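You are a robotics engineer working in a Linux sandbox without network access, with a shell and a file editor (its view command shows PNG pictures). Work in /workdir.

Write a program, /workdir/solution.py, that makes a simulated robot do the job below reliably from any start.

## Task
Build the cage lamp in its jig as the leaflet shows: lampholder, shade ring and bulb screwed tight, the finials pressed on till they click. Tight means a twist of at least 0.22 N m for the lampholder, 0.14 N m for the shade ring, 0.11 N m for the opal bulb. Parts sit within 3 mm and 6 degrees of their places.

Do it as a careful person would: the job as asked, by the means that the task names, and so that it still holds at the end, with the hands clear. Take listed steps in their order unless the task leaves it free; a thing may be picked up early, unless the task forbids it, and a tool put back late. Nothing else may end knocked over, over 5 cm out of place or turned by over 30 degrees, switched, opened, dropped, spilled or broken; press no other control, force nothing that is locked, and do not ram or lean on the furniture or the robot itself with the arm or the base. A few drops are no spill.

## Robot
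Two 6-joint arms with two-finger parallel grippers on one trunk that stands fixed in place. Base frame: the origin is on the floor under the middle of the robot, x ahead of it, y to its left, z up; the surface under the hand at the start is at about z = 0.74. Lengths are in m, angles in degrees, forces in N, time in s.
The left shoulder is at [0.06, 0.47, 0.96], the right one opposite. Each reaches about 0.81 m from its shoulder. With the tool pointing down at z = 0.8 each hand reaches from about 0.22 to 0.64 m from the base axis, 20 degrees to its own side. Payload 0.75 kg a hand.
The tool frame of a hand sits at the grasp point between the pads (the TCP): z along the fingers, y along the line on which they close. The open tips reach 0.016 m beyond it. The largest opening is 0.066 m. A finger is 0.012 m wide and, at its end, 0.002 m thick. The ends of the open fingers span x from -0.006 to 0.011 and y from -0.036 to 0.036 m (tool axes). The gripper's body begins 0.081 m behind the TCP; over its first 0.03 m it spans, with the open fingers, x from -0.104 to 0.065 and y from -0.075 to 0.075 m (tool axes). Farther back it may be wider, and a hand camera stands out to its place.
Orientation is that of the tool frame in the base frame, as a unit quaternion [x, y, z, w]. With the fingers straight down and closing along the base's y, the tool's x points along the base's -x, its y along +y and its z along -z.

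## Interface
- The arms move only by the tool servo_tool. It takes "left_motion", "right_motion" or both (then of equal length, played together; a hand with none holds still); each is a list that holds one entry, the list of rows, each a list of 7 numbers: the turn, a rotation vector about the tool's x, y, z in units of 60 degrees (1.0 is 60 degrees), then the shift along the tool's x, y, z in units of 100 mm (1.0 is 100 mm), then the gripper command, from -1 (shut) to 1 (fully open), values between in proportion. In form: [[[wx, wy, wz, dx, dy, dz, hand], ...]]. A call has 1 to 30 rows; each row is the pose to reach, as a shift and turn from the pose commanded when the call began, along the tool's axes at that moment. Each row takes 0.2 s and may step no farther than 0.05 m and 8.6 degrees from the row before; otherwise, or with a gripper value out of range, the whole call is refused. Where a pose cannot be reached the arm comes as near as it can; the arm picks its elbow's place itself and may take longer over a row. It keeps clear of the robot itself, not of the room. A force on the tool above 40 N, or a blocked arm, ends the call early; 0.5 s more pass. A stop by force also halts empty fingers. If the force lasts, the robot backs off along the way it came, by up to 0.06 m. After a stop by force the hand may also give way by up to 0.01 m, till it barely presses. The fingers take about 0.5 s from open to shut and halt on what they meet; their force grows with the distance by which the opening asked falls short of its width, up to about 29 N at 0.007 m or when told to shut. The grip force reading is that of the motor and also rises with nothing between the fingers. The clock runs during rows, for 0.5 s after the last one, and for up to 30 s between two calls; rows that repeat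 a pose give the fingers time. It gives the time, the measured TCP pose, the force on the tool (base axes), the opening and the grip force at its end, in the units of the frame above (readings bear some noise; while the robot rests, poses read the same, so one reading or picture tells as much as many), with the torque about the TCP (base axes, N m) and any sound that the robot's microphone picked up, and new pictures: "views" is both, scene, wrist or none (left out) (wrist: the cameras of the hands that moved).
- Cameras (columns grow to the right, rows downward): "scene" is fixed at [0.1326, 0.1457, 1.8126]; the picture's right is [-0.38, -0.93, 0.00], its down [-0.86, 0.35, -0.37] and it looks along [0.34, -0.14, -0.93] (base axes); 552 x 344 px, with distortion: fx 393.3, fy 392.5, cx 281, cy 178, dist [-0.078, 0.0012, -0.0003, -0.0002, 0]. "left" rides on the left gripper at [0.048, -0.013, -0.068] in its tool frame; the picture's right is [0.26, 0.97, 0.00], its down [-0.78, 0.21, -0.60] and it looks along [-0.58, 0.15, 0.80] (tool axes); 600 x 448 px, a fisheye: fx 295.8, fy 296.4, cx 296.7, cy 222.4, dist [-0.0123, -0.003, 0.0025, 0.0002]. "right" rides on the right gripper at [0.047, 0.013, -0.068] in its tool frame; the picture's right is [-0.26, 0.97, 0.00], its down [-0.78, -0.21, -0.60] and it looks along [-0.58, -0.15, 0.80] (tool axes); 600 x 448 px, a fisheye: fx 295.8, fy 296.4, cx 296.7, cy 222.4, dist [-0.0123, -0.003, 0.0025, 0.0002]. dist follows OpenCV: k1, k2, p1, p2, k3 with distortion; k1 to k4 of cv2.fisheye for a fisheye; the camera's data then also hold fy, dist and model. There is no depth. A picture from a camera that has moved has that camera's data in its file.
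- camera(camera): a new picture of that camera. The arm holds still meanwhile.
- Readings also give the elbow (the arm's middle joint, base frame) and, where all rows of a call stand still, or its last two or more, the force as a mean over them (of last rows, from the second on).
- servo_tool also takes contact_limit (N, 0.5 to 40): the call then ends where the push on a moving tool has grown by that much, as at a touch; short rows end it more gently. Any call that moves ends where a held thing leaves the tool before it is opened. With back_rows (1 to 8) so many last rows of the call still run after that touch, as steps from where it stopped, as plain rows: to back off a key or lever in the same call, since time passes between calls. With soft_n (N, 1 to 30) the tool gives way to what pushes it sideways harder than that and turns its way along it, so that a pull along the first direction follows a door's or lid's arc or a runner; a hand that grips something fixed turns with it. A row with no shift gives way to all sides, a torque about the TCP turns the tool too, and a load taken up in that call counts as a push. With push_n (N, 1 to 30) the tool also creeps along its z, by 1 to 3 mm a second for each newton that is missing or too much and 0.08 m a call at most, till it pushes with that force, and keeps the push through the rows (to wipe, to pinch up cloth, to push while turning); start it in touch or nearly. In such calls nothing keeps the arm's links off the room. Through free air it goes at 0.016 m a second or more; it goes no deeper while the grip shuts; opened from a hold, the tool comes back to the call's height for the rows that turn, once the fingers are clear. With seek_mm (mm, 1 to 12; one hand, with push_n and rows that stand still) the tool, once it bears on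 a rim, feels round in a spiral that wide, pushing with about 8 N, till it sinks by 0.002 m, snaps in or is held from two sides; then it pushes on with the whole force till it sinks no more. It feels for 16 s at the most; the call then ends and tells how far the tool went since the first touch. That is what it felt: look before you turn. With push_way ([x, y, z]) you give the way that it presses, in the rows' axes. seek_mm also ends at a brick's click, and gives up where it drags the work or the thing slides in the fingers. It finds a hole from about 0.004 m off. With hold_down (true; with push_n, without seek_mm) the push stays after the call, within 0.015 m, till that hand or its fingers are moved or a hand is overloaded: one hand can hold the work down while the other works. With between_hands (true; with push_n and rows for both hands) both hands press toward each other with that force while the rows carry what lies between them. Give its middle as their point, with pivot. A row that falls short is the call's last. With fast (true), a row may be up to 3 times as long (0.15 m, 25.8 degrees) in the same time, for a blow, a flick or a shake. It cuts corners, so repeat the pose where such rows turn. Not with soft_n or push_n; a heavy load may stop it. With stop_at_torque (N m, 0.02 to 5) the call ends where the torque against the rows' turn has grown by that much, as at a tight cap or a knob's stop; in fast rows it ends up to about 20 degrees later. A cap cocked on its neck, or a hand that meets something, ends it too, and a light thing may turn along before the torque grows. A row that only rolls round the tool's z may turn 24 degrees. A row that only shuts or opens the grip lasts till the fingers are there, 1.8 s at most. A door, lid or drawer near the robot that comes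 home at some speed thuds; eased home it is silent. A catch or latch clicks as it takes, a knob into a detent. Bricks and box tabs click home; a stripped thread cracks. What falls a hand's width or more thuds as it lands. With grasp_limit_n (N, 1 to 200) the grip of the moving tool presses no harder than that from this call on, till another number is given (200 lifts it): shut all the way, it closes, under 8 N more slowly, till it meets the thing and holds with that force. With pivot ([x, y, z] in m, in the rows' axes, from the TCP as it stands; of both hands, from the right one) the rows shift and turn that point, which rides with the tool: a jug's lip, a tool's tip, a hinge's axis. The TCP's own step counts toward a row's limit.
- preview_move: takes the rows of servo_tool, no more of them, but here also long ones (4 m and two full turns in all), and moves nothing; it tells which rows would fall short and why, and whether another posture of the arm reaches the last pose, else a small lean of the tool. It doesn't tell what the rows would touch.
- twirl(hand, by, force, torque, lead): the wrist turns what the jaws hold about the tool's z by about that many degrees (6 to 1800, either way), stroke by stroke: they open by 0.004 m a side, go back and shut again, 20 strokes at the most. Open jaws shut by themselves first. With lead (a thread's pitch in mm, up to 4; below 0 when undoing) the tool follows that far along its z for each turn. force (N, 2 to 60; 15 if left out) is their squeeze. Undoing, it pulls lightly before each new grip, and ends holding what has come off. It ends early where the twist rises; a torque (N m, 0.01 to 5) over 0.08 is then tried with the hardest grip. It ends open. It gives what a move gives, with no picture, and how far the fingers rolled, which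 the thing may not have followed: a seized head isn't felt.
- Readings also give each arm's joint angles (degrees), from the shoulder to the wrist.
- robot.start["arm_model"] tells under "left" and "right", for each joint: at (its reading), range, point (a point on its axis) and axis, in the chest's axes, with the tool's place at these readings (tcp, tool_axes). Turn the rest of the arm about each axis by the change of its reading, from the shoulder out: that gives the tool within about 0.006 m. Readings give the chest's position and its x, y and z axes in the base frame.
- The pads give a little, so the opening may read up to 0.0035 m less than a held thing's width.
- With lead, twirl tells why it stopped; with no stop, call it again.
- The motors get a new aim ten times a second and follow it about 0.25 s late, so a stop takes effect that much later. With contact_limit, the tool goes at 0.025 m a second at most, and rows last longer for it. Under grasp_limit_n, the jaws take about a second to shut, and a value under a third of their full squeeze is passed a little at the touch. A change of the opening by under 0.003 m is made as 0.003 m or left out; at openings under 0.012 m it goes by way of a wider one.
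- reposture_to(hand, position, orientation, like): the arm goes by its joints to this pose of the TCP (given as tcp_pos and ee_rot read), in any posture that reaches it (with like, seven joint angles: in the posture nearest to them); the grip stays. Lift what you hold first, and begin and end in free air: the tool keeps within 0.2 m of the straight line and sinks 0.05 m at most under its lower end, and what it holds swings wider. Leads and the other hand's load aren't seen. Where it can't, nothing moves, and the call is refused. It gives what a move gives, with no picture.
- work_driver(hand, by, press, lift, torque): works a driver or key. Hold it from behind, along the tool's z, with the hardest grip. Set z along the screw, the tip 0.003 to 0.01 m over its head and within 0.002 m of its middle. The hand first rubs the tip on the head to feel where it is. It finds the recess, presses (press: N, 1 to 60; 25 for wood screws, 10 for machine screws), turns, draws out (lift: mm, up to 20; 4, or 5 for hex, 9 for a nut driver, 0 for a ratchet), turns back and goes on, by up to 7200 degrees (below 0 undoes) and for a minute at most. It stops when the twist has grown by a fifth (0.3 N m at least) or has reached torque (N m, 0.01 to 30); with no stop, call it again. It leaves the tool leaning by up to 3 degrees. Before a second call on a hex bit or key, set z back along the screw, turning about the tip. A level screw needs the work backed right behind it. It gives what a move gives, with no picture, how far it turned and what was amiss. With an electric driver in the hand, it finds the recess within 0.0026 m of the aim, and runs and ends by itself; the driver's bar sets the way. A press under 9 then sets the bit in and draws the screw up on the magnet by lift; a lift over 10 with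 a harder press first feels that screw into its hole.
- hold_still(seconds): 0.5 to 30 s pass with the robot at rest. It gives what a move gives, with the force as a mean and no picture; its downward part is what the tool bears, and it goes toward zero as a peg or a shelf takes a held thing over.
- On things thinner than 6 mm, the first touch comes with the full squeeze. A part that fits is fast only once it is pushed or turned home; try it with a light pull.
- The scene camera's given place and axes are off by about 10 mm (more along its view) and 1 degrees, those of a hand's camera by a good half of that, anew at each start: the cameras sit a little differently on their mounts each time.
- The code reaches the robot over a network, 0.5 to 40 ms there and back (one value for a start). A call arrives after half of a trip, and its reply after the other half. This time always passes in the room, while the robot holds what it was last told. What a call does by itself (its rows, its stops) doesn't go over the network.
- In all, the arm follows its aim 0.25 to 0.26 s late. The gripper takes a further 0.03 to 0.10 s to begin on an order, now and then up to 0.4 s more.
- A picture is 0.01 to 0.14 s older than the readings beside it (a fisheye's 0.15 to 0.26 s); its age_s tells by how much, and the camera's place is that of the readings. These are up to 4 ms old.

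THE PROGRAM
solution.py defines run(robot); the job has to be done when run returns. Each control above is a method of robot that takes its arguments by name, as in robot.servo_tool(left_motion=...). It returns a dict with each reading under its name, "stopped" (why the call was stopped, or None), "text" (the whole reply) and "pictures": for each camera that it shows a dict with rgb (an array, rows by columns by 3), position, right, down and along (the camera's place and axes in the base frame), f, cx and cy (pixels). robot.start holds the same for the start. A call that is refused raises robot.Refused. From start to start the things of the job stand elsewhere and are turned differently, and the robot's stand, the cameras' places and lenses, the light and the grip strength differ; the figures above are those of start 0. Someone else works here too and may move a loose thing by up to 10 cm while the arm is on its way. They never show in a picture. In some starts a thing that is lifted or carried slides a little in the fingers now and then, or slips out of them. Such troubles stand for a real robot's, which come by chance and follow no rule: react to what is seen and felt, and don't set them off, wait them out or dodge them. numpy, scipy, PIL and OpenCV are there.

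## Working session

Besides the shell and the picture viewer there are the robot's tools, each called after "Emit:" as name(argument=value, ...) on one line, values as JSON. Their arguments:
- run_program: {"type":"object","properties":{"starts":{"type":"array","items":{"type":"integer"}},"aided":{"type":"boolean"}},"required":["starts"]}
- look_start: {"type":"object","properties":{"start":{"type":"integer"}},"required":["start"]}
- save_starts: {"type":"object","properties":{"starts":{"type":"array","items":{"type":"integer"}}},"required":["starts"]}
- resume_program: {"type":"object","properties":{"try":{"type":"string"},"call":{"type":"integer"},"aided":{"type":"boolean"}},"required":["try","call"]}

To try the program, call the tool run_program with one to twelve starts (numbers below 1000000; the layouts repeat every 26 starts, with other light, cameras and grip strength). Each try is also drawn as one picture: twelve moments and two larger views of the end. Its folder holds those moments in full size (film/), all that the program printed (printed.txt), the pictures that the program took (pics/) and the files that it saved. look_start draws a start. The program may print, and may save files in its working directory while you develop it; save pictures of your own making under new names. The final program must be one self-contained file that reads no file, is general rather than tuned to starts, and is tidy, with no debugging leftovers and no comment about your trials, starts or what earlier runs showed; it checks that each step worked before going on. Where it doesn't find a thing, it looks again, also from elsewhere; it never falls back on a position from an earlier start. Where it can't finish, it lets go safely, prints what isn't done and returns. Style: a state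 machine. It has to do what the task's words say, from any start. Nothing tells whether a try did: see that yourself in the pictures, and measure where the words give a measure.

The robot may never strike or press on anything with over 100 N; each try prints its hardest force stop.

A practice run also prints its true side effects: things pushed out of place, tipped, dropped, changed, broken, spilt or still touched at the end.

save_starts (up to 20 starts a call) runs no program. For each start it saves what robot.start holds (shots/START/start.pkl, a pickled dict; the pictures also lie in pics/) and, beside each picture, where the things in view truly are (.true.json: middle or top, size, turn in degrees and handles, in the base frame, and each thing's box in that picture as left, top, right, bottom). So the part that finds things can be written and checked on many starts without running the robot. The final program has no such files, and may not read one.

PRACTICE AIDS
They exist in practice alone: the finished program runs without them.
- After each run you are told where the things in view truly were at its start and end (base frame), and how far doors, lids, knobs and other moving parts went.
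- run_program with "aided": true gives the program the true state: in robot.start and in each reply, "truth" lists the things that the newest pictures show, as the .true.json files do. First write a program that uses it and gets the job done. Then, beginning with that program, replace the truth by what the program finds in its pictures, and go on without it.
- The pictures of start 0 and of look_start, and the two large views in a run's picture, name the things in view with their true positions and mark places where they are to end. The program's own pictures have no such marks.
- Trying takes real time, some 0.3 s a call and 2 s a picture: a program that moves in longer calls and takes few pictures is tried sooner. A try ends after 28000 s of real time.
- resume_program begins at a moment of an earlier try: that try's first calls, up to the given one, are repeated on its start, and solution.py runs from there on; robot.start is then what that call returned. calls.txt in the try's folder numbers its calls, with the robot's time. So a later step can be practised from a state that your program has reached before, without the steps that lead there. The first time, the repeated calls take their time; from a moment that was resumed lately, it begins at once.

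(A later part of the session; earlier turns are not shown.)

```bash
cd /workdir && cat src/a_head.py src/b_views.py
```

```text
"""Builds the cage lamp in its jig, as a state machine for the two-armed robot."""
from collections import Counter, namedtuple
from functools import cache, cached_property
from itertools import islice

import cv2
import numpy as np
from scipy.spatial import cKDTree
from scipy.spatial.transform import Rotation

TABLE = 0.74
UP = np.array([0.0, 0.0, 1.0])
SIDES = {"left": -1.0, "right": 1.0}
rad = np.radians
norm = np.linalg.norm


class Setback(Exception):
    """A step did not come out as it should."""


class Stopped(Setback):
    """A move ended before its last row."""


# ---------------------------------------------------------------- geometry

def unit(v):
    return v / np.maximum(norm(v, axis=-1, keepdims=True), 1e-12)


def wrap(angle, period=2 * np.pi):
    return (angle + period / 2) % period - period / 2


def rot(axis, angle):
    """Rotation matrices about the x (0), y (1) or z (2) axis, for one angle or many."""
    angle = np.asarray(angle, float)
    i, j = (axis + 1) % 3, (axis + 2) % 3
    m = np.zeros(angle.shape + (3, 3))
    m[..., axis, axis] = 1
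    m[..., i, i] = m[..., j, j] = np.cos(angle)
    m[..., j, i] = np.sin(angle)
    m[..., i, j] = -m[..., j, i]
    return m


def turn(rotvec):
    return Rotation.from_rotvec(rotvec).as_matrix()


def rotvec(matrix):
    return Rotation.from_matrix(matrix).as_rotvec()


def pose(place=(0, 0, 0), axes=np.eye(3)):
    """The matrices of one pose or many."""
    t = np.zeros(np.broadcast_shapes(np.shape(place)[:-1], axes.shape[:-2]) + (4, 4))
    t[..., :3, :3], t[..., :3, 3], t[..., 3, 3] = axes, place, 1
    return t


def inverse(t):
    return pose(-t[:3, :3].T @ t[:3, 3], t[:3, :3].T)


def apply(t, points):
    return np.asarray(points, float) @ t[:3, :3].T + t[:3, 3]


def shifted(t, by):
    return pose(t[..., :3, 3] + by, t[..., :3, :3])


def raised(t, height):
    return shifted(t, UP * height)


def backed(t, by):
    return shifted(t, -by * t[..., :3, 2])


def turned(t, vector, about):
    """The pose t after a turn by a rotation vector about a point."""
    r = turn(vector)
    return pose(about + r @ (t[:3, 3] - about), r @ t[:3, :3])


def between(a, b, share):
    return pose(a[:3, 3] + share * (b[:3, 3] - a[:3, 3]),
                turn(share * rotvec(b[:3, :3] @ a[:3, :3].T)) @ a[:3, :3])


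def apart(a, b):
    """Distance and angle between two poses."""
    return norm(a[:3, 3] - b[:3, 3]), norm(rotvec(a[:3, :3] @ b[:3, :3].T))


def heading(v):
    return np.arctan2(v[1], v[0])


def polar(radius, angle, z=0.0):
    radius, angle, z = np.broadcast_arrays(radius, angle, z)
    return np.stack([radius * np.cos(angle), radius * np.sin(angle), z], -1)


def tool_axes(yaw, lean=0.0, roll=0.0):
    """Fingers down and leaning toward yaw, the way that the hand's camera faces."""
    return rot(2, yaw) @ rot(1, -lean) @ np.diag([-1.0, 1.0, -1.0]) @ rot(2, roll)


# -------------------------------------------------------------- kinematics

UPPER_ARM = np.array([0.05955, 0.0, 0.3])
FOREARM = 0.3
HAND = 0.2


def shoulder(side):
    return np.array([0.06, -0.47 * SIDES[side], 0.96])


def chain(side, q):
    """Elbow, wrist, TCP and tool axes for joint angles q (one set or many)."""
    s, q = SIDES[side], np.asarray(q)
    r = rot(2, s * q[..., 0]) @ rot(1, q[..., 1])
    elbow = shoulder(side) + r @ UPPER_ARM
    r = r @ rot(1, q[..., 2])
    wrist = elbow + FOREARM * r[..., 2]
    r = r @ rot(2, s * q[..., 3]) @ rot(1, q[..., 4]) @ rot(2, s * q[..., 5])
    return elbow, wrist, wrist + HAND * r[..., 2], r


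def forward(side, q):
    return pose(*chain(side, q)[2:])


def backward(side, t):
    """Joint angles for tool poses t, elbow up and wrist bent down; NaN beyond reach."""
    s = SIDES[side]
    w = t[..., :3, 3] - HAND * t[..., :3, 2] - shoulder(side)
    upper, crank = norm(UPPER_ARM), np.arctan2(UPPER_ARM[0], UPPER_ARM[2])
    cos = ((w * w).sum(-1) - upper ** 2 - FOREARM ** 2) / (2 * upper * FOREARM)
    bend = np.arccos(np.where(np.abs(cos) <= 1, cos, np.nan))
    swing = np.arctan2(w[..., 1], w[..., 0])
    rise = (np.arctan2(np.hypot(w[..., 0], w[..., 1]), w[..., 2])
            - np.arctan2(FOREARM * np.sin(bend), upper + FOREARM * cos))
    m = np.swapaxes(rot(2, swing) @ rot(1, rise + bend), -1, -2) @ t[..., :3, :3]
    return np.stack([s * swing, rise - crank, bend + crank,
                     s * np.arctan2(m[..., 1, 2], m[..., 0, 2]),
                     np.arccos(np.clip(m[..., 2, 2], -1, 1)),
                     s * np.arctan2(m[..., 2, 1], -m[..., 2, 0])], -1)


# ------------------------------------------------------------- calibration

class Linkage:
    """One arm as it truly is. Its errors: joint offsets, tilt and shift of its foot, and
    turn and shift of its camera."""

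    SPREAD = np.r_[rad([1, 1, 1, 3, 3, 3, 0.5, 0.5]), [0.003] * 3, rad([0.7] * 3), [0.008] * 3]

    def __init__(self, side):
        self.side = side
        self.errors = np.zeros(len(self.SPREAD))
        self.mount = None

    def foot(self, errors=None):
        e = self.errors if errors is None else errors
        return shifted(turned(np.eye(4), np.r_[e[6:8], 0], shoulder(self.side)), e[8:11])

    def tool(self, q, errors=None):
        """The true pose of the tool at the joint readings q."""
        e = self.errors if errors is None else errors
        return self.foot(e) @ forward(self.side, q + e[:6])

    def joints(self, t):
        """The joint readings at which the tool truly has the poses t."""
        return backward(self.side, inverse(self.foot()) @ t) - self.errors[:6]

    def lens(self, errors=None):
        e = self.errors if errors is None else errors
        return pose(self.mount[:3, 3] + e[14:], turn(e[11:14]) @ self.mount[:3, :3])

    def camera(self, q, errors=None):
        return self.tool(q, errors) @ self.lens(errors)


def told_pose(reply, side):
    return pose(reply[side + "_tcp_pos"], Rotation.from_quat(reply[side + "_ee_rot"]).as_matrix())


def told_camera(picture):
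    axes = np.array([picture["right"], picture["down"], picture["along"]]).T
    return pose(picture["position"], Rotation.from_matrix(axes).as_matrix())


class View:
    """A picture of a hand's fisheye camera, with the place that it was taken from and the
    parts of the robot that stand in it."""

    def __init__(self, arm, picture):
        self.linkage, self.picture, self.width = arm.linkage, picture, arm.width
        self.other = arm.other.spheres(loaded=False)
        self.rgb = np.asarray(picture["rgb"], np.float32)
        self.focal = np.array([picture["f"], picture["fy"]])
        self.middle = np.array([picture["cx"], picture["cy"]])
        self.nudge = np.zeros(6)
        self.locate()

    def locate(self):
        link = self.linkage
        self.q = backward(link.side, told_camera(self.picture) @ inverse(link.mount))
        t = link.camera(self.q)
        self.camera = pose(t[:3, 3] + self.nudge[:3], turn(self.nudge[3:]) @ t[:3, :3])
        self.eye = self.camera[:3, 3]
        self.tool = self.camera @ inverse(link.lens())
        self.robot = np.vstack([placed(self.tool, fingers(self.width)), self.other])

    def project(self, points):
        c = (points - self.eye) @ self.camera[:3, :3]
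        r = np.hypot(c[..., 0], c[..., 1]) + 1e-12
        angle = np.arctan2(r, c[..., 2])
        bent = angle * np.polyval(np.r_[self.picture["dist"][3::-1], 1], np.minimum(angle, 1.3) ** 2)
        return c[..., :2] * (bent / r)[..., None] * self.focal + self.middle

    def inside(self, pixels, border=3):
        size = np.array(self.rgb.shape[1::-1])
        return (((pixels > border) & (pixels < size - 1 - border)).all(-1)
                & (norm((pixels - self.middle) / self.focal, axis=-1) < 1.03))

    @cached_property
    def free(self):
        """An image that is 1 where the robot is not in the way."""
        free = np.ones(self.rgb.shape[:2], np.uint8)
        rays, radii = self.robot[:, :3] - self.eye, self.robot[:, 3]
        far = norm(rays, axis=1)
        ahead = (rays @ self.camera[:3, 2] > 0.2 * far) & (far > radii)
        for pixel, size in zip(self.project(self.robot[ahead, :3]), np.arcsin(radii[ahead] / far[ahead])):
            cv2.circle(free, np.int32(pixel), int(1.1 * size * self.focal[0] + 6), 0, -1)
        return free

    def shows(self, pixels):
        return self.inside(pixels) & (sample(self.free, pixels) > 0)

    @cached_property
    def tint(self):
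        """The picture as lightness, redness and yellowness against the table's colour."""
        pixels = self.project(np.stack(np.meshgrid(np.arange(0.28, 0.72, 0.01), np.arange(-0.55, 0.4, 0.01), TABLE), -1))
        shown, logs = self.shows(pixels), np.log(self.rgb + 10)
        table = sample(logs, pixels[shown]) if shown.any() else logs[self.free > 0]
        return (logs - np.median(table, 0)) @ np.float32([[1 / 3, 1, 0.5], [1 / 3, -1, 0.5], [1 / 3, 0, -1]])


def sample(image, pixels):
    """The image's values at any array of pixel places."""
    flat = np.asarray(pixels, np.float32).reshape(-1, 2)
    count = len(flat)
    flat = np.vstack([flat, np.zeros((-count % 512, 2), np.float32)]).reshape(-1, 512, 2)
    values = cv2.remap(image, flat, None, cv2.INTER_LINEAR, borderMode=cv2.BORDER_REPLICATE)
    return values.reshape((-1,) + image.shape[2:])[:count].reshape(pixels.shape[:-1] + image.shape[2:])


def blur(image, sigma):
    return cv2.GaussianBlur(image, (0, 0), sigma)


class Grain:
    """The wood grain of the table top as one view shows it from straight above."""

    CORNER, EXTENT, HALF = np.array([0.14, -0.7]), np.array([0.62, 1.3]), 11

    def __init__(self, view, cell, raised_things):
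        self.view, self.cell = view, cell
        cells = np.indices((self.EXTENT / cell).astype(int)).transpose(1, 2, 0)
        points = self.place(cells)
        pixels = view.project(points)
        red = blur(view.rgb[..., 0], 1.2)
        bright = cv2.erode(np.float32(red > 0.6 * np.percentile(red, 75)), np.ones((7, 7)))
        smear = ((points - view.eye) ** 2).sum(-1) / (view.eye[2] - TABLE) / view.focal[0]
        good = np.float32((sample(bright, pixels) > 0.99) & view.inside(pixels) & (smear < 2.2 * cell))
        for corners in raised_things:
            below = corners[corners[:, 2] < view.eye[2] - 0.01] - view.eye
            shadow = view.eye[:2] + below[:, :2] * (TABLE - view.eye[2]) / below[:, 2:]
            outline = cv2.convexHull(np.int32((shadow - self.CORNER) / cell)[:, ::-1].copy())
            cv2.fillConvexPoly(good, outline, 0)
        light = sample(np.log(view.rgb[..., 1:].mean(-1) + 10), pixels) * good
        fine, broad = (blur(light, s) / (blur(good, s) + 1e-6) for s in (1, 4))
        self.image = np.tanh((fine - broad) / 0.04) * good
        self.whole = cv2.erode(good, np.ones((2 * self.HALF + 1,) * 2), borderValue=0) > 0
        self.richness = cv2.cornerMinEigenVal(self.image, 2 * self.HALF - 3)

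    def place(self, cells):
        flat = self.CORNER + self.cell * cells
        return np.concatenate([flat, np.full(flat.shape[:-1] + (1,), TABLE)], -1)

    def shared(self, other):
        return np.argwhere((self.whole & other.whole)[::self.HALF, ::self.HALF]) * self.HALF

    def matches(self, other, reach, most=70):
        """Rays of both cameras to the same bits of grain, and how sharply each bit is set."""
        h, far = self.HALF, self.HALF + reach
        spots = self.shared(other)
        spots = spots[((spots >= far) & (spots < np.array(self.image.shape) - far)).all(1)]
        found = []
        for i, j in spots[np.argsort(-self.richness[tuple(spots.T)])[:most]]:
            score = cv2.matchTemplate(other.image[i - far:i + far + 1, j - far:j + far + 1],
                                      self.image[i - h:i + h + 1, j - h:j + h + 1], cv2.TM_CCOEFF_NORMED)
            _, top, _, (x, y) = cv2.minMaxLoc(score)
            if top < 0.72 or min(x, y) == 0 or max(x, y) == 2 * reach:
                continue
            n = score[y - 1:y + 2, x - 1:x + 2]
            skew = (n[0, 2] + n[2, 0] - n[2, 2] - n[0, 0]) / 4
            bend = np.array([[2 * top - n[0, 1] - n[2, 1], skew], [skew, 2 * top - n[1, 0] - n[1, 2]]])
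            sharp, ways = np.linalg.eigh(bend)
            if sharp[0] < 0.002:
                continue
            part = np.linalg.solve(bend, [n[2, 1] - n[0, 1], n[1, 2] - n[1, 0]]) / 2
            if np.abs(part).max() < 1.2:
                weight = ways * np.sqrt(np.maximum(sharp - 0.01, 1e-4) / (1.02 - top)) @ ways.T
                found.append(np.r_[i, j, i + y - reach + part[0], j + x - reach + part[1], weight.ravel()])
        found = np.reshape(found, (-1, 8))
        return (apply(inverse(self.view.camera), self.place(found[:, :2])),
                apply(inverse(other.view.camera), self.place(found[:, 2:4])),
                found[:, 4:].reshape(-1, 2, 2) / self.cell)


def table_hits(cameras, rays):
    """Where the rays meet the table, and how that changes with each camera's pose."""
    eye, way = cameras[:, :3, 3], np.einsum("nij,nj->ni", cameras[:, :3, :3], rays)
    way = way * (TABLE - eye[:, 2:]) / way[:, 2:]
    slide = np.concatenate([np.tile(np.eye(2), (len(way), 1, 1)), -way[:, :2, None] / way[:, 2:, None]], 2)
    return (eye + way)[:, :2], np.concatenate([slide, np.cross(way[:, None], slide)], 2)


def camera_slopes(view):
    """How a view's camera pose changes with its arm's errors."""
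    link, step = view.linkage, 1e-5
    now = link.camera(view.q)
    then = [link.camera(view.q, link.errors + step * e) for e in np.eye(len(link.errors))]
    return np.array([np.r_[t[:3, 3] - now[:3, 3], rotvec(t[:3, :3] @ now[:3, :3].T)] for t in then]).T / step


def calibrate(views, cell, reach, raised_things=()):
    """Sets both arms' errors so that all views agree on the table's grain.
    Returns the number of agreeing bits of grain for each view."""
    grains = [Grain(v, cell, raised_things) for v in views]
    pairs = {(i, j): a.matches(b, reach) for j, b in enumerate(grains) for i, a in enumerate(grains[:j])}
    first, second = (np.concatenate([np.full(len(m[0]), k[n]) for k, m in pairs.items()]) for n in (0, 1))
    rays_a, rays_b, weight = (np.concatenate([m[n] for m in pairs.values()]) for n in range(3))
    links = sorted({v.linkage for v in views}, key=lambda link: link.side)
    size, count = len(Linkage.SPREAD), len(views)
    spread = np.concatenate([Linkage.SPREAD for _ in links] + [[0.0003] * 3 + [0.001] * 3] * count)
    rows = np.arange(len(first))
    for scale in np.maximum(0.3, 0.5 * reach * 0.65 ** np.arange(12)):
        cameras = np.array([v.camera for v in views])
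        hit_a, slope_a = table_hits(cameras[first], rays_a)
        hit_b, slope_b = table_hits(cameras[second], rays_b)
        miss = np.einsum("nij,nj->ni", weight, hit_a - hit_b)
        slopes = np.zeros((len(miss), count, 2, 6))
        for index, slope in ((first, slope_a), (second, -slope_b)):
            slopes[rows, index] = weight @ slope
            slopes[rows, index, :, 2] -= miss / (2 * (cameras[index, 2, 3:] - TABLE))
        trust = 0.3 / scale / (1 + (miss ** 2).sum(1) / scale ** 2)
        slopes = (slopes * trust[:, None, None, None]).transpose(0, 2, 1, 3).reshape(-1, 6 * count)
        share = np.hstack([np.zeros((6 * count, size * len(links))), np.eye(6 * count)])
        for n, view in enumerate(views):
            k = links.index(view.linkage)
            share[6 * n:6 * n + 6, size * k:size * (k + 1)] = camera_slopes(view)
        now = np.concatenate([link.errors for link in links] + [v.nudge for v in views])
        now -= np.linalg.solve(share.T @ (slopes.T @ slopes) @ share + np.diag(spread ** -2),
                               share.T @ (slopes.T @ (miss * trust[:, None]).ravel()) + now / spread ** 2)
        for k, link in enumerate(links):
            link.errors = now[size * k:size * (k + 1)]
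        for view, nudge in zip(views, now[size * len(links):].reshape(-1, 6)):
            view.nudge = nudge
            view.locate()
    agreed = norm(miss, axis=1) < 0.4
    return np.bincount(np.r_[first[agreed], second[agreed]], minlength=count)
```

```bash
cd /workdir && cat src/c_shapes.py src/d_vision.py
```

```text
# ------------------------------------------------------------------ shapes
# Shapes are given in millimetres, as stacks of rings that run counter-clockwise.

BEAD = 0.0025
DARK, PLAIN, BRIGHT = -1, 0, 1
SIXTHS = rad(60) * np.arange(6)


def ring(radius, z, sides=48):
    return polar(radius, np.arange(sides) * 2 * np.pi / sides, z)


def hexagon(flats, z):
    return ring(flats / np.sqrt(3), z, 6)


def oblong(x0, x1, y0, y1, z):
    return np.array([[x1, y0, z], [x1, y1, z], [x0, y1, z], [x0, y0, z]], float)


def lathe(*profile):
    return np.array([ring(radius, z) for radius, z in profile])


def box(x0, x1, y0, y1, z0, z1):
    return np.array([oblong(x0, x1, y0, y1, z) for z in (z0, z1)])


def bar(path, across, width, depth):
    """A bar along a flat path: its width lies across the path's plane, its depth in it."""
    path, across = np.array(path, float), np.array(across, float)
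    ways = unit(np.diff(path, axis=0))
    ways = np.vstack([ways[:1], unit(ways[1:] + ways[:-1]) / norm(ways[1:] + ways[:-1], axis=1)[:, None] * 2,
                      ways[-1:]])
    section = oblong(-depth / 2, depth / 2, -width / 2, width / 2, 0)
    return path[:, None] + section[:, :1] * np.cross(across, ways)[:, None] + section[:, 1:2] * across


def six_round(rings):
    return [rings @ rot(2, angle).T for angle in SIXTHS]


class Shape:
    """The edges and the skin of a thing. Solids and marks (outlines on a level face) come
    with their tone against what is around them."""

    def __init__(self, solids, marks=(), spacing=2.0):
        self.spacing, self.rows, skin = spacing, [], []
        for rings, tone in solids:
            ends = [np.broadcast_to(r.mean(0), r.shape)[None] for r in (rings[0], rings[-1])]
            a = np.concatenate([ends[0], rings, ends[1]])
            b = np.roll(a, -1, 1)
            faces = unit(np.cross(b[1:] - a[:-1], a[1:] - b[:-1]))
            self.add(a[1:-1], b[1:-1], faces[:-1], faces[1:], tone)
            self.add(a[1:-2], a[2:-1], np.roll(faces, 1, 1)[1:-1], faces[1:-1], tone)
            for i, k in np.ndindex(faces.shape[:2]):
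                corners = np.array([[a[i, k], b[i, k]], [a[i + 1, k], b[i + 1, k]]])
                u, v = (self.shares(norm(np.diff(corners, axis=n), axis=-1).max(), 2 * spacing) for n in (0, 1))
                skin.append(np.einsum("ia,jb,abc->ijc", np.c_[1 - u, u], np.c_[1 - v, v], corners).reshape(-1, 3)
                            - 2 * faces[i, k])
        for outline, tone in marks:
            after = np.roll(outline, -1, 0)
            facing = np.broadcast_to(unit(np.cross(outline, after).sum(0)), outline.shape)
            self.add(outline, after, facing, facing, tone, np.cross(after - outline, facing))
        rows = np.concatenate(self.rows)
        self.points, self.ways, self.outward = rows[:, :3] / 1000, rows[:, 3:6], rows[:, 6:9]
        self.faces, self.tones = rows[:, 9:15].reshape(-1, 2, 3), rows[:, 15]
        self.marked = rows[:, 16] > 0
        self.sharp = (self.faces[:, 0] * self.faces[:, 1]).sum(1) < 0.8
        skin = np.concatenate(skin)
        self.beads = skin[np.unique(np.round(skin / (1.6 * spacing)), axis=0, return_index=True)[1]] / 1000
        self.bead = BEAD * max(1, spacing / 2.5)
        coarse = self.beads[np.unique(np.round(self.beads / 0.009), axis=0, return_index=True)[1]]
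        self.coarse = np.c_[coarse, np.full(len(coarse), 0.004)]
        self.middle = (self.points.min(0) + self.points.max(0)) / 2
        self.radius = norm(self.points - self.middle, axis=1).max()

    @staticmethod
    def shares(length, spacing):
        count = max(1, round(length / spacing))
        return (np.arange(count) + 0.5) / count

    def add(self, starts, ends, one, other, tone, outward=None):
        marked = outward is not None
        columns = (starts, ends, one, other, outward if marked else one + other)
        for a, b, m, n, out in zip(*(np.reshape(c, (-1, 3)) for c in columns)):
            shares = self.shares(norm(b - a), self.spacing)[:, None]
            rest = np.r_[unit(b - a), unit(out), m, n, tone, marked]
            self.rows.append(np.hstack([a + shares * (b - a), np.tile(rest, (len(shares), 1))]))


def balls(x0, x1, y0, y1, z0, z1, radius):
    """Spheres that fill a box, as rows of centre and radius in metres."""
    lines = [np.linspace(a + 0.7 * radius, b - 0.7 * radius, int(np.ceil((b - a) / (1.4 * radius))))
             if b - a > 2 * radius else [(a + b) / 2] for a, b in ((x0, x1), (y0, y1), (z0, z1))]
    centres = np.stack(np.meshgrid(*lines), -1).reshape(-1, 3)
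    return np.c_[centres, np.full(len(centres), radius)] / 1000


def finger_balls():
    rows, z = [], 15.0
    while z > -75:
        x0, x1, y0, y1 = (np.interp(-z, [-16, 0, 40, 55], column) for column in
                          ([-2, -7, -26, -33], [8, 13, 24, 27], [0, 0, 2, 3], [2.5, 8, 27, 29]))
        radius = max((y1 - y0) / 2, 1.5)
        rows.append(balls(x0, x1, y0, y1, z, z, radius))
        z -= 1.3 * radius
    return np.vstack(rows)


FINGER = finger_balls()
PALM = np.vstack([balls(-38, 20, -80, 80, -103, -75, 15), balls(-35, 25, -28, 28, -140, -100, 30),
                  balls(-104, -45, -38, 38, -152, -97, 25), balls(28, 70, -30, 30, -108, -62, 17),
                  balls(-35, 35, -35, 35, -245, -130, 42)])
PEDESTALS = np.array([np.r_[shoulder(side) - drop * UP, radius] for side in SIDES
                      for drop, radius in ((0.1, 0.075), (0.19, 0.1))])


def fingers(opening):
    finger = FINGER + [0, opening / 2, 0, 0]
    return np.vstack([finger, finger * [1, -1, 1, 1]])


def hand_balls(opening):
    return np.vstack([fingers(opening), PALM])


def placed(t, spheres):
    return np.c_[apply(t, spheres[:, :3]), spheres[:, 3]]


RIB_PATH = np.array([(x, 0, z) for x, z in ((-3.5, 4), (-3.5, 25.8), (28, 47.4), (53.2, 119), (28, 155.7), (28, 166.7))])
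DOME = [(27.3 * np.cos(a), 76.3 + 27.3 * np.sin(a)) for a in rad(np.arange(0, 81, 16))]
SLANT = pose((0, 0, 4), rot(1, rad(30)))

SHAPES = {
    "jig": lambda: Shape(
        [(box(-54.8, 54.8, -54.8, 54.8, 0, 11.8), PLAIN), (lathe((21, 11.8), (21, 33)), PLAIN)],
        [(hexagon(22.6, 33), DARK)] + [(ring(4, 12, 12) + [x, y, 0], PLAIN) for x in (-42, 42) for y in (-42, 42)]),
    "racks": lambda: Shape(
        [(box(75, 135, -415, -165, 0, 24), PLAIN), (box(-5, 45, 140, 440, 0, 24), PLAIN),
         (box(-160, 30, -321, -309, 0, 12), PLAIN), (box(-160, 30, -391, -379, 0, 12), PLAIN)], spacing=2.5),
    "leaflet": lambda: Shape([(apply(SLANT, box(0, 4, -210, 210, 0, 301)), BRIGHT)], spacing=6),
    "cord grip": lambda: Shape(
        [(np.array([hexagon(21.6, 0.1), hexagon(21.6, 30)]), DARK), (np.array([hexagon(13.7, 30), hexagon(13.7, 85)]), DARK),
         (lathe((4.3, 85), (4.3, 97.9)), DARK)], spacing=1.5),
    "collar": lambda: Shape([(lathe((19, 0.1), (26.8, 5), (26.8, 16)), DARK)], [(ring(8.3, 16, 24), DARK)]),
    "hub": lambda: Shape(
        [(lathe((52, 0), (52, 26)), DARK), (lathe((15, 26), (15, 40)), PLAIN)],
        [(hexagon(14.3, 40), DARK)] + [(slot @ rot(2, rad(30)).T, DARK) for slot in six_round(oblong(35, 45, -2.6, 2.6, 26))]),
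    "lampholder": lambda: Shape([(lathe((19, 0.3), (19, 55.4)), BRIGHT)],
                                [(ring(13.4, 55.4, 32), DARK), (ring(5.3, 0.3, 24)[::-1], DARK)]),
    "sleeve": lambda: Shape([(lathe((22, 0.3), (22, 49.2)), DARK)], [(ring(19.7, 49.2), DARK)]),
    "shade ring": lambda: Shape([(lathe((26.9, 0.3), (26.9, 11.4)), DARK)], [(ring(19.4, 11.4), PLAIN)]),
    "bulb": lambda: Shape([(lathe((12.7, 0), (12.7, 25)), PLAIN), (lathe((14.3, 25), (17.2, 40), (25.6, 66), *DOME), BRIGHT)]),
    "rib": lambda: Shape(
        [(bar(RIB_PATH, (0, 1, 0), 4.3, 4.75), DARK), (box(-7.8, 7.8, -5.5, 5.5, 0, 4), DARK),
         (box(-4.5, 4.5, -2, 2, -20, 0), DARK), (box(20.5, 35.5, -2, 2, 166.7, 170.8), DARK),
         (lathe((1.8, 170.8), (1.8, 181), (0.3, 186))[:, ::4] + [28, 0, 0], PLAIN)], spacing=1.5),
    "hoop": lambda: Shape(
        [(part, DARK) for part in six_round(bar(polar(76.3, np.linspace(0.11, rad(60) - 0.11, 8), 2.5), UP, 4.4, 9.3))
         + six_round(box(66, 86.8, -8.2, 8.2, 0.3, 4.7))],
        [(eye, DARK) for eye in six_round(oblong(71.2, 81.6, -2.7, 2.7, 4.7))]),
    "finial": lambda: Shape([(lathe((7.3, 0), (7.3, 10), (6.4, 10.3), (6.4, 14), (3, 16))[:, ::2], DARK)], spacing=1.2),
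}
# --------------------------------------------------------------- measuring

def hidden(eye, points, spheres, depth=0.005):
    """Which points lie behind any of the spheres (rows of centre and radius)."""
    rays, ways = points - eye, spheres[:, :3] - eye
    far, near = norm(rays, axis=1), norm(ways, axis=1)
    rays, ways = rays / far[:, None], ways / near[:, None]
    size = np.arcsin(np.minimum(spheres[:, 3] / near, 1))
    middle = unit(rays.mean(0))
    reach = np.arccos(np.clip(rays @ middle, -1, 1)).max()
    keep = (np.arccos(np.clip(ways @ middle, -1, 1)) < reach + size) & (near < far.max()) & (size < 1.5)
    return ((rays @ ways[keep].T > np.cos(size[keep])) & (near[keep] < far[:, None] - depth)).any(1)


def visible_edges(thing, place, eye, spheres, most):
    """The edge points of a thing that show from an eye, and which of them are outlines."""
    s = thing.shape
    sight = unit(apply(inverse(place), eye) - s.points)
    facing = (s.faces * sight[:, None]).sum(-1) > 0.02
    outline = (facing[:, 0] != facing[:, 1]) | (s.marked & facing[:, 0])
    keep = (outline | (facing.all(1) & s.sharp)) & (np.abs((s.ways * sight).sum(1)) < 0.93)
    index = np.flatnonzero(keep)
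    index = index[np.unique(np.linspace(0, len(index) - 1, most).astype(int))]
    points = apply(place, s.points[index])
    own = np.c_[apply(place, s.beads), np.full(len(s.beads), 0.75 * BEAD)]
    index = index[~(hidden(eye, points, own, 0.007) | hidden(eye, points, spheres))]
    return index, outline[index]


class Trace:
    """A thing's edges as one view should show them, and the steps in the picture across each."""

    PEAKS, ROUGHNESS = 5, 0.0002

    def __init__(self, view, thing, place, spheres, reach, most=300):
        s = thing.shape
        index, outline = visible_edges(thing, place, view.eye, np.vstack([spheres, view.robot]), most)
        seen = view.inside(view.project(apply(place, s.points[index])), 6)
        index, self.outline = index[seen], outline[seen]
        self.points = apply(place, s.points[index])
        self.pixels = view.project(self.points)
        slopes = (view.project(self.points[:, None] + 1e-5 * np.eye(3)) - self.pixels[:, None]) / 1e-5
        along, out = (np.einsum("ni,nij->nj", v[index] @ place[:3, :3].T, slopes) for v in (s.ways, s.outward))
        along = unit(along)
        self.across = along[:, ::-1] * [1, -1]
        self.across *= np.where((self.across * out).sum(1) < 0, -1, 1)[:, None]
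        self.slide = np.einsum("nij,nj->ni", slopes, self.across)
        self.scale = norm(self.slide, axis=1)
        self.slopes = np.hstack([self.slide, np.cross(self.points - apply(place, s.middle), self.slide)])
        self.steps, self.strengths = self.find_steps(view, along, reach, s.tones[index] * self.outline)
        self.strengths *= np.where(self.outline, 1, 0.5)[:, None]

    def find_steps(self, view, along, reach, tones):
        if not len(along):
            return np.zeros((2, 0, self.PEAKS))
        offsets = np.arange(-reach - 2, reach + 3)
        line = self.pixels[:, None] + offsets[:, None] * self.across[:, None]
        colours = sum(sample(view.rgb, line + k * along[:, None]) for k in (-1.2, 0, 1.2)) / 3
        change = (colours[:, 2:] - colours[:, :-2]) / 2
        size = norm(change, axis=-1)
        contrast = norm(change / (colours[:, 1:-1] + 30), axis=-1)
        strength = contrast ** 2 / (contrast ** 2 + 0.06 ** 2)
        strength *= np.where((change @ [0, 1, 2]) * tones[:, None] > 0, 0.35, 1)
        before, here, after = size[:, :-2], size[:, 1:-1], size[:, 2:]
        strength = strength[:, 1:-1] * (here > before) * (here >= after)
        steps = offsets[2:-2] + (after - before) / np.maximum(4 * here - 2 * before - 2 * after, 1e-6)
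        best = np.argsort(-strength, axis=1)[:, :self.PEAKS]
        return np.take_along_axis(np.clip(steps, -reach, reach), best, 1), np.take_along_axis(strength, best, 1)

    def agreement(self, offsets, width):
        """How well each step in the picture fits its edge, were the edges moved by offsets."""
        widths = np.hypot(width, self.ROUGHNESS * width ** 2 * self.scale)
        return self.strengths * np.exp(-0.5 * ((self.steps - offsets[:, None]) / widths[:, None]) ** 2)


def moved(thing, place, twist):
    return shifted(turned(place, twist[3:], apply(place, thing.shape.middle)), twist[:3])


def freedom(shift=0.0, tilt=0.0, spin=0.0, lift=0.0):
    """The ways that a thing may be off, as columns of twists: metres and degrees."""
    return np.diag([shift, shift, lift, rad(tilt), rad(tilt), rad(spin)])


def telling(thing, ways):
    """The freedom without turns of a round thing about its axis."""
    if thing.round:
        axis = thing.place[:3, 2]
        ways = np.vstack([ways[:3], ways[3:] - np.outer(axis, axis @ ways[3:])])
    return ways[:, norm(ways, axis=0) > 1e-9]


def search(thing, place, ways, views, spheres):
    """The pose within about two freedoms of a guess at which most edges meet steps, and how many do."""
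    scale = max(v.focal[0] / norm(v.eye - apply(place, thing.shape.middle)) for v in views)
    slack = norm(ways[:3], axis=1).max() + thing.shape.radius * norm(ways[3:], axis=1).max() / 2
    reach = int(np.clip(2.5 * slack * scale, 5, 40))
    traces = [Trace(v, thing, place, spheres, reach, 500 // max(2, len(views))) for v in views]
    slopes = np.float32(np.concatenate([t.slopes for t in traces]) @ ways)
    if len(slopes) < 8:
        return place, 0.0
    grid, rows = np.arange(-reach - 4, reach + 4.5, 0.5), np.arange(len(slopes))
    steps, strengths = (np.concatenate([getattr(t, n) for t in traces]) for n in ("steps", "strengths"))
    chance = np.random.default_rng(0)
    tries = chance.normal(size=(2000, ways.shape[1]))
    stride = 1 / np.sqrt((slopes ** 2).mean(0) * ways.shape[1] + 4)
    for width in np.geomspace(max(1.2, reach / 8), 1, 5):
        table = (strengths[..., None] * np.exp(-0.5 * ((steps[..., None] - grid) / width) ** 2)).max(1)
        cells = np.clip(2 * (np.float32(tries) @ slopes.T - grid[0]) + 0.5, 0, len(grid) - 1).astype(int)
        scores = table[rows, cells].mean(1) * (1 - 0.01 * (tries ** 2).sum(1))
        best = tries[np.argsort(-scores)[:40]]
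        tries = np.vstack([best, np.repeat(best, 20, 0) + 1.5 * width * stride * chance.normal(size=(800, len(stride)))])
    return moved(thing, place, ways @ best[0]), scores.max()


class Fit:
    """Sets the poses of some things so that their edges agree with the views.
    Each guess is a thing and its freedom; things without freedom serve as landmarks."""

    def __init__(self, guesses, views, spheres_without, drift=0.0006):
        self.things = [thing for thing, _ in guesses]
        self.ways = [telling(thing, ways) for thing, ways in guesses]
        self.views, self.spheres = views, [spheres_without(thing) for thing in self.things]
        self.places = [search(thing, thing.place, ways, views, spheres)[0] if ways.size else thing.place
                       for thing, ways, spheres in zip(self.things, self.ways, self.spheres)]
        self.drifts = np.zeros((len(views), 3))
        for _ in range(2):
            self.refine(drift)

    def refine(self, drift):
        ends = np.cumsum([0] + [ways.shape[1] for ways in self.ways] + [3] * len(self.views))
        traces, blocks = [], []
        for k, (thing, place, spheres) in enumerate(zip(self.things, self.places, self.spheres)):
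            for n, view in enumerate(self.views, len(self.things)):
                reach = np.clip(0.003 * view.focal[0] / norm(view.eye - apply(place, thing.shape.middle)), 6, 14)
                trace = Trace(view, thing, place, spheres, int(reach))
                slopes = np.zeros((len(trace.points), ends[-1]))
                slopes[:, ends[k]:ends[k + 1]] = trace.slopes @ self.ways[k]
                slopes[:, ends[n]:ends[n + 1]] = trace.slide * drift
                traces.append(trace)
                blocks.append(slopes)
        change = np.zeros(ends[-1])
        for width in (2, 2, 1.5, 1.2, 1, 0.8, 0.8, 0.8):
            normal, pull = np.eye(ends[-1]), np.zeros(ends[-1])
            for trace, slopes in zip(traces, blocks):
                fits = trace.agreement(slopes @ change, width)
                weights = 0.6 * trace.strengths * fits / (fits.sum(1, keepdims=True) + 0.1)
                weights /= 1 + (trace.ROUGHNESS * trace.scale[:, None]) ** 2
                normal += slopes.T @ (slopes * weights.sum(1)[:, None])
                pull += slopes.T @ (weights * trace.steps).sum(1)
            change = np.linalg.solve(normal, pull)
        spread, count = np.linalg.inv(normal), len(self.views)
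        self.support, self.seen, self.doubt = [], [], []
        for k, (thing, ways) in enumerate(zip(self.things, self.ways)):
            part = slice(ends[k], ends[k + 1])
            self.places[k] = moved(thing, self.places[k], ways @ change[part])
            met = np.concatenate([t.agreement(s @ change, 1.2).max(1)[t.outline]
                                  for t, s in list(zip(traces, blocks))[k * count:(k + 1) * count]])
            self.support.append(met.sum() / (len(met) + 3))
            self.seen.append(len(met))
            self.doubt.append(np.sqrt(np.diag(ways @ spread[part, part] @ ways.T)))
        self.drifts = change[ends[len(self.things)]:].reshape(-1, 3) * drift
```

```bash
cd /workdir && cat src/e_arm.py src/f_plan.py
```

```text
# -------------------------------------------------------------------- arms

LOWEST, HIGHEST = rad([-150, -95, 30, -165, 12, -168]), rad([150, 66, 165, 165, 115, 168])
LEVERS = np.array([0.6, 0.6, 0.45, 0.15, 0.25, 0.12])
OPEN = 0.066


def jacobian(side, q):
    """How the TCP's shift and turn follow from the joints."""
    place, axes = chain(side, q + 1e-6 * np.vstack([np.zeros(6), np.eye(6)]))[2:]
    return np.hstack([place[1:] - place[0], rotvec(axes[1:] @ axes[0].T)]).T / 1e-6


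def miss(target, t):
    """The twist that takes the pose t to the target."""
    return np.r_[target[:3, 3] - t[:3, 3], rotvec(target[:3, :3] @ t[:3, :3].T)]


class Arm:
    """Moves one arm. Each joint sticks until its aim leads it by the edge of a friction band,
    so aims are set ahead by that edge while it moves and in the band's middle at rest."""

    STIFFNESS = np.array([43.0, 220.0, 227.0, 60.0, 37.0, 10.0])

    def __init__(self, cell, side):
        self.cell, self.side = cell, side
        self.linkage = Linkage(side)
        self.middle = rad([0, -1.05, -0.42, 0, 0, 0])
        self.band = rad([0.16, 0.72, 0.38, 0.22, 0.25, 0.2])
        self.opening, self.load, self.grip, self.held = OPEN, None, None, None
        self.q = self.aim = self.width = self.force = self.torque = None

    @property
    def tool(self):
        return self.linkage.tool(self.q)

    @property
    def other(self):
        return next(arm for arm in self.cell.arms if arm is not self)

    def spheres(self, q=None, opening=None, loaded=True):
        """The arm, its hand and its load as spheres, in one posture or many."""
        q, link = self.q if q is None else q, self.linkage
        hand = hand_balls(max(self.opening, self.width) if opening is None else opening)
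        if self.load and loaded:
            hand = np.vstack([hand, placed(self.grip, self.load.shape.coarse)])
        elbow, wrist, tcp, axes = chain(self.side, q + link.errors[:6])
        shares = np.linspace(0, 1, 8)[:, None]
        centres = np.concatenate([shoulder(self.side) + shares[3:] * (elbow - shoulder(self.side))[..., None, :],
                                  elbow[..., None, :] + shares * (wrist - elbow)[..., None, :],
                                  tcp[..., None, :] + hand[:, :3] @ np.swapaxes(axes, -1, -2)], -2)
        radii = np.r_[np.full(13, 0.045), hand[:, 3]]
        return np.concatenate([apply(link.foot(), centres), np.broadcast_to(radii[:, None], centres.shape[:-1] + (1,))], -1)

    def read(self, reply):
        self.q = backward(self.side, told_pose(reply, self.side))
        self.width = reply[self.side + "_width"]
        self.force, self.torque = (np.array(reply[self.side + key]) for key in ("_ft_force", "_torque"))
        if self.load:
            self.load.place = self.tool @ self.grip

    def take_aim(self):
        """Puts the commanded pose, which no reading tells, at a known place."""
        self.aim = np.clip(self.q, LOWEST, HIGHEST) + self.middle
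        t = forward(self.side, self.aim)
        self.cell.call("reposture_to", hand=self.side, position=t[:3, 3].tolist(),
                       orientation=Rotation.from_matrix(t[:3, :3]).as_quat().tolist(),
                       like=np.insert(np.degrees(self.aim), 2, 0).tolist())

    def play(self, aims, **options):
        """Runs through joint aims, one a row."""
        steps = []
        for before, aim in zip([self.aim] + list(aims), aims):
            far, wide = apart(forward(self.side, before), forward(self.side, aim))
            count = int(max(far / 0.047, wide / rad(8.2))) + 1
            steps += list(np.linspace(before, aim, count + 1)[1:])
        for part in np.array_split(np.array(steps), -(-len(steps) // 30)):
            origin = inverse(forward(self.side, self.aim))
            moves = [origin @ forward(self.side, aim) for aim in part]
            rows = [np.r_[rotvec(t[:3, :3]) / rad(60), t[:3, 3] / 0.1, 2 * self.opening / OPEN - 1].tolist() for t in moves]
            reply = self.cell.call("servo_tool", **{self.side + "_motion": [rows]}, **options)
            self.aim = part[-1]
            if reply["stopped"]:
                self.take_aim()
                raise Stopped(f"the {self.side} arm was stopped: {reply['stopped']}")

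    def lead(self, steps):
        return self.middle + self.band * np.clip(steps / rad(0.01), -1, 1)

    def follow(self, path, pace=0.035, **options):
        """Follows a path of joint angles from where the arm is, at up to pace metres a row."""
        path = np.vstack([self.q, path])
        length = np.r_[0, np.cumsum(norm(np.diff(path, axis=0) * [0.55, 0.55, 0.4, 0.25, 0.3, 0.25], axis=1))]
        count = int(1.2 * length[-1] / pace) + 1
        shares = np.linspace(0, 1, count + 1)
        shares -= 0.5 * np.sin(2 * np.pi * shares) / (2 * np.pi)
        points = np.array([np.interp(shares * length[-1], length, column) for column in path.T]).T
        aims = list(points[1:] + self.lead(np.diff(points, axis=0)))
        self.play(aims + aims[-1:] * 2 + [path[-1] + self.middle], **options)

    def joints(self, tools):
        path = self.linkage.joints(np.array(tools))
        if not np.isfinite(path).all():
            raise Setback(f"the {self.side} arm cannot reach a pose")
        return path

    def slide(self, target, pace=0.015):
        """Moves the tool in a straight line."""
        far, wide = apart(self.tool, target)
        shares = np.linspace(0, 1, int(far / 0.01 + wide / 0.1) + 2)[1:]
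        self.follow(self.joints([between(self.tool, target, share) for share in shares]), pace)

    def learn(self, goal):
        """Shifts the bands' middles by a part of what a move through free air fell short."""
        self.middle = self.middle + np.clip(goal - self.q, -self.band, self.band) * [0.05, 0.3, 0.2, 0.05, 0.1, 0.05]

    def settle(self, target, point, across=0.0007, along=0.002, pace=0.015):
        """Moves the tool to a pose through free air, until a point that rides with it is in place."""
        for _ in range(3):
            self.slide(target, pace)
            self.learn(self.joints(target))
            off = apply(self.tool @ inverse(target), point) - point
            if norm(off[:2]) < across and abs(off[2]) < along:
                break

    def move_fingers(self, opening, **options):
        self.opening = opening
        self.play([self.aim], **options)

    def take(self, thing, grip):
        self.load, self.grip, self.held = thing, grip, self.width
        thing.place = self.tool @ grip

    def slack(self):
        """The ways that the load may have slid or swung between the pads."""
        (x, y, z), pinch = self.tool[:3, :3].T, self.tool[:3, 3]
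        swings = [rad(angle) * np.r_[np.cross(axis, self.load.middle - pinch), axis] for axis, angle in ((x, 1.2), (y, 3.5), (z, 1.5))]
        return np.column_stack(swings + [np.r_[shift, 0, 0, 0] for shift in (0.002 * x, 0.001 * y, 0.002 * z)])

    def let_go(self, width):
        """Opens the fingers from a thing of that width and draws them back."""
        self.load = None
        self.move_fingers(Grips.opening(width))
        self.slide(backed(self.tool, STAND_OFF), 0.02)

    def bear(self, tools, force, **options):
        """Leads the tool through poses, one a row, while it bears down with a force."""
        path = self.joints(tools)
        push = -force * jacobian(self.side, self.q)[2] / self.STIFFNESS
        self.play(list(path + self.lead(np.diff(np.vstack([self.q, path]), axis=0)) + push), **options)

    def rock(self, tool, point, way, stroke, tilt, force):
        """Tips the load about a point so that its edge toward way dips, draws it along way from
        stroke[0] to stroke[1] until that edge meets a wall, and rights it there."""
        def at(slide, share, height=0.0):
            return shifted(turned(tool, share * tilt * np.cross(UP, way), point), slide * way + height * UP)

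        self.slide(at(stroke[0], 1, 0.003), 0.01)
        self.bear([at(stroke[0], 1, 0.001), at(stroke[0], 1)] + [at(slide, 1) for slide in np.linspace(*stroke, 7)]
                  + [at(stroke[1], share) for share in (0.7, 0.4, 0.1, -0.2, -0.2)]
                  + [at(stroke[1] * share, 0, -0.001) for share in (0.6, 0.3, 0)], force)
# ---------------------------------------------------------------- planning

STAND_OFF = 0.05


def strain(q):
    """How awkward postures are; infinite where they are out of range."""
    cost = (np.clip((rad(60) - q[..., 2]) / rad(30), 0, None) ** 2 + np.clip((rad(35) - q[..., 4]) / rad(20), 0, None) ** 2
            + (q[..., 3] / rad(110)) ** 2 + (q[..., 5] / rad(150)) ** 4)
    return np.where(((q > LOWEST) & (q < HIGHEST)).all(-1), cost, np.inf)


class Obstacles:
    """A floor and a set of spheres, to keep other spheres away from."""

    SIGHT = 0.035

    def __init__(self, spheres, floor=TABLE):
        self.floor = floor
        sizes = BEAD * 1.5 ** np.ceil(np.log(np.maximum(spheres[:, 3] / BEAD, 1)) / np.log(1.5) - 0.2)
        self.groups = [(cKDTree(spheres[sizes == size, :3], leafsize=32, balanced_tree=False),
                        spheres[sizes == size, 3].max()) for size in np.unique(sizes)]

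    def gaps(self, spheres, headroom=1.0):
        """The room around each sphere; of its height over the floor only one part in headroom counts."""
        centres, radii = spheres[..., :3], spheres[..., 3]
        gaps = np.minimum((centres[..., 2] - self.floor - radii) / headroom, self.SIGHT)
        for tree, size in self.groups:
            reach = radii + size + self.SIGHT
            near = ((centres > tree.mins - reach[..., None]) & (centres < tree.maxes + reach[..., None])).all(-1)
            for batch in (near & (radii < 0.01), near & (radii >= 0.01)):
                if batch.any():
                    found = tree.query(centres[batch], eps=0.05, distance_upper_bound=reach[batch].max())[0]
                    gaps[batch] = np.minimum(gaps[batch], found - size - radii[batch])
        return gaps

    def crowding(self, spheres):
        """A cost for each set of a hand's spheres: infinite if any of them has too little room."""
        radii = spheres[..., 3]
        room = self.gaps(spheres) - 0.0005 - 0.3 * np.minimum(radii, 0.025)
        cost = 2 * (np.clip(1 - room / np.minimum(0.02, 2 * radii), 0, 1) ** 2 * np.where(radii > 0.005, 1, 0.4)).max(-1)
        return np.where(room.min(-1) > 0, cost, np.inf)


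def travel(a, b):
    return norm((a - b) * LEVERS, axis=-1)


def shortest(lengths):
    """The shortest way from node 0 to node 1."""
    total, after = lengths[:, 1].copy(), np.ones(len(lengths), int)
    total[1] = 0
    for _ in range(5):
        ways = lengths + total
        better = ways.min(1) < total
        total, after = np.where(better, ways.min(1), total), np.where(better, ways.argmin(1), after)
    path = [0]
    while path[-1] != 1:
        path.append(after[path[-1]])
    return path


def route(arm, goal, obstacles, margin=0.022):
    """A short path of postures to the goal that keeps a margin, less so next to its ends."""
    def gaps(postures):
        return obstacles.gaps(arm.spheres(postures), headroom=3)

    def clear(a, b):
        path = np.linspace(a, b, int(travel(a, b) / 0.012) + 3)[1:-1]
        for part in (path[2::5], np.delete(path, np.s_[2::5], 0)):
            need = np.minimum((spare + 4 * margin * travel(part[:, None], ends)[..., None]).min(1), margin)
            if (gaps(part) < need).any():
                return False
        return True

    ends = np.array([arm.q, goal])
    spare = gaps(ends) - 0.002
    if clear(*ends):
        return ends[1:]
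    chance = np.random.default_rng(1)
    tools = [arm.linkage.tool(q) for q in ends]
    for count in (30, 200):
        stops = [raised(backed(t, back), height) for t in tools
                 for height, back in ((0.04, 0), (0.09, 0), (0.16, 0), (0.24, 0), (0, 0.06), (0.06, 0.06), (0.12, 0.12))]
        stops += [shifted(t, by) for t in tools for by in chance.normal([0, 0, 0.06], 0.05, (count // 3, 3))]
        for share in chance.uniform(-0.1, 1.1, count):
            t = shifted(between(*tools, share), chance.normal([-0.04, 0, 0.1], 0.09))
            stops.append(turned(t, chance.normal(0, 0.3, 3), t[:3, 3]))
        nodes = arm.linkage.joints(np.array(stops))
        mixes = nodes[chance.integers(len(nodes), size=(2, count))]
        nodes = np.vstack([nodes, np.hstack([mixes[0, :, :3], ends[chance.integers(2, size=count), 3:]]), mixes.mean(0)])
        nodes = nodes[np.isfinite(strain(nodes))]
        nodes = np.vstack([ends, nodes[gaps(nodes).min(-1) > margin]])
        lengths, passed = travel(nodes[:, None], nodes) + 0.03, set()
        for _ in range(2 * count + 40):
            path = shortest(lengths)
            for i, j in zip(path, path[1:]):
                if (i, j) not in passed and not clear(nodes[i], nodes[j]):
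                    lengths[i, j] = lengths[j, i] = 1e3
                    lengths[[i, j]] += 0.02
                    break
                passed.add((i, j))
            else:
                return nodes[path[1:]]
    return None


def viewpoints(arm, points, obstacles, screens, far=0.15, dip=rad(28), beside=None):
    """Postures from which the arm's camera sees the points past the screens, best first and each
    with its cost. With beside, an eye, they look from another side than that one."""
    chance, count, centre = np.random.default_rng(2), 2500, points.mean(0)
    lens = arm.linkage.lens()
    yaws, dips = chance.uniform(-np.pi, np.pi, count), chance.uniform(rad(8), rad(85), count)
    eyes = centre - far * chance.uniform(1, 1.9, (count, 1)) * polar(np.cos(dips), yaws, -np.sin(dips))
    axes = tool_axes(yaws + chance.normal(0, 0.25, count), np.pi / 2 - dips - chance.uniform(0.1, 0.85, count))
    tools = np.concatenate([arm.tool[None], pose(eyes - axes @ lens[:3, 3], axes)])
    postures = np.vstack([arm.q, arm.linkage.joints(tools[1:])])
    cameras = tools @ lens
    sight = centre - cameras[:, :3, 3]
    costs = (0.4 * strain(postures) + 1.2 * np.abs(np.log(norm(sight, axis=1) / far)) + 0.8 * travel(postures, arm.q)
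             + 1.5 * (np.arcsin(-unit(sight)[:, 2]) - dip) ** 2 + 2 * (1 - (unit(sight) * cameras[:, :3, 2]).sum(1)))
    if beside is not None:
        costs += 1.2 * (unit(sight[:, :2]) @ unit((centre - beside)[:2])) ** 2
    costs[0] -= 0.3
    order = np.argsort(np.nan_to_num(costs, nan=np.inf))[:min(250, np.isfinite(costs).sum())]
    order = order[obstacles.gaps(arm.spheres(postures[order], OPEN), headroom=1.5).min(-1) > 0.02][:30]
    for k in order:
        rays = unit(apply(inverse(cameras[k]), points))
        lost = hidden(cameras[k, :3, 3], points, np.vstack([screens, placed(tools[k], fingers(OPEN))]), 0.008)
        costs[k] += 4 * (lost | (rays[:, 2] < 0.55) | (np.abs(rays[:, 1]) > 0.65)).mean()
    return [(costs[k], postures[k]) for k in sorted(order, key=costs.__getitem__)]


class Grips:
    """The ways to hold a kind of thing, as tool poses in its frame: a row for each style,
    and in it a copy for each turn that leaves the thing looking the same."""

    PAD = 0.003

    def __init__(self, shape, turns, pinches):
        own = cKDTree(shape.beads)
        styles = []
        for point, axis, width, depth, cost in pinches:
            across = unit(np.array(axis, float))
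            down = unit(across * across[2] - UP)
            hand = hand_balls(self.opening(width / 1000))
            for angle in rad(np.arange(-180, 180, 12)):
                along = turn(across * angle) @ down
                axes = np.c_[np.cross(across, along), across, along]
                t = pose(np.array(point) / 1000 - axes @ [self.PAD, 0, depth / 1000], axes)
                way_in = np.vstack([placed(backed(t, back), hand) for back in np.linspace(0, STAND_OFF, 6)])
                if (own.query(way_in[:, :3])[0] > BEAD + 1.15 * way_in[:, 3]).all():
                    styles.append((t, width / 1000, cost))
        poses, self.widths, self.costs = (np.array(column) for column in zip(*styles))
        self.turns = pose(axes=rot(2, 2 * np.pi * np.arange(turns) / turns))
        self.poses = self.turns @ poses[:, None]

    @staticmethod
    def opening(width):
        return OPEN if width > 0.045 else width + 0.018

    def costs_at(self, arm, place, lift, obstacles, wanted=True):
        """What it costs the arm to take the thing from a place or to leave it there, with each grip
        of the wanted styles, if the thing has to rise by lift to come free."""
        tools = place @ self.poses
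        stages = [tools, backed(tools, STAND_OFF), raised(tools, lift), backed(tools, STAND_OFF / 2)]
        postures = arm.linkage.joints(np.array(stages))
        costs = np.where(np.reshape(wanted, (-1, 1)), strain(postures).max(0), np.inf)
        costs[(np.ptp(postures, axis=0) > 1.5).any(-1)] = np.inf
        for width in np.unique(self.widths):
            crowding = np.zeros(costs.shape)
            for stage in postures:
                chosen = np.isfinite(costs + crowding) & (self.widths == width)[:, None]
                spheres = arm.spheres(stage[chosen], self.opening(width), loaded=False)
                crowding[chosen] = np.maximum(crowding[chosen], obstacles.crowding(spheres))
            costs += crowding
        return costs
```

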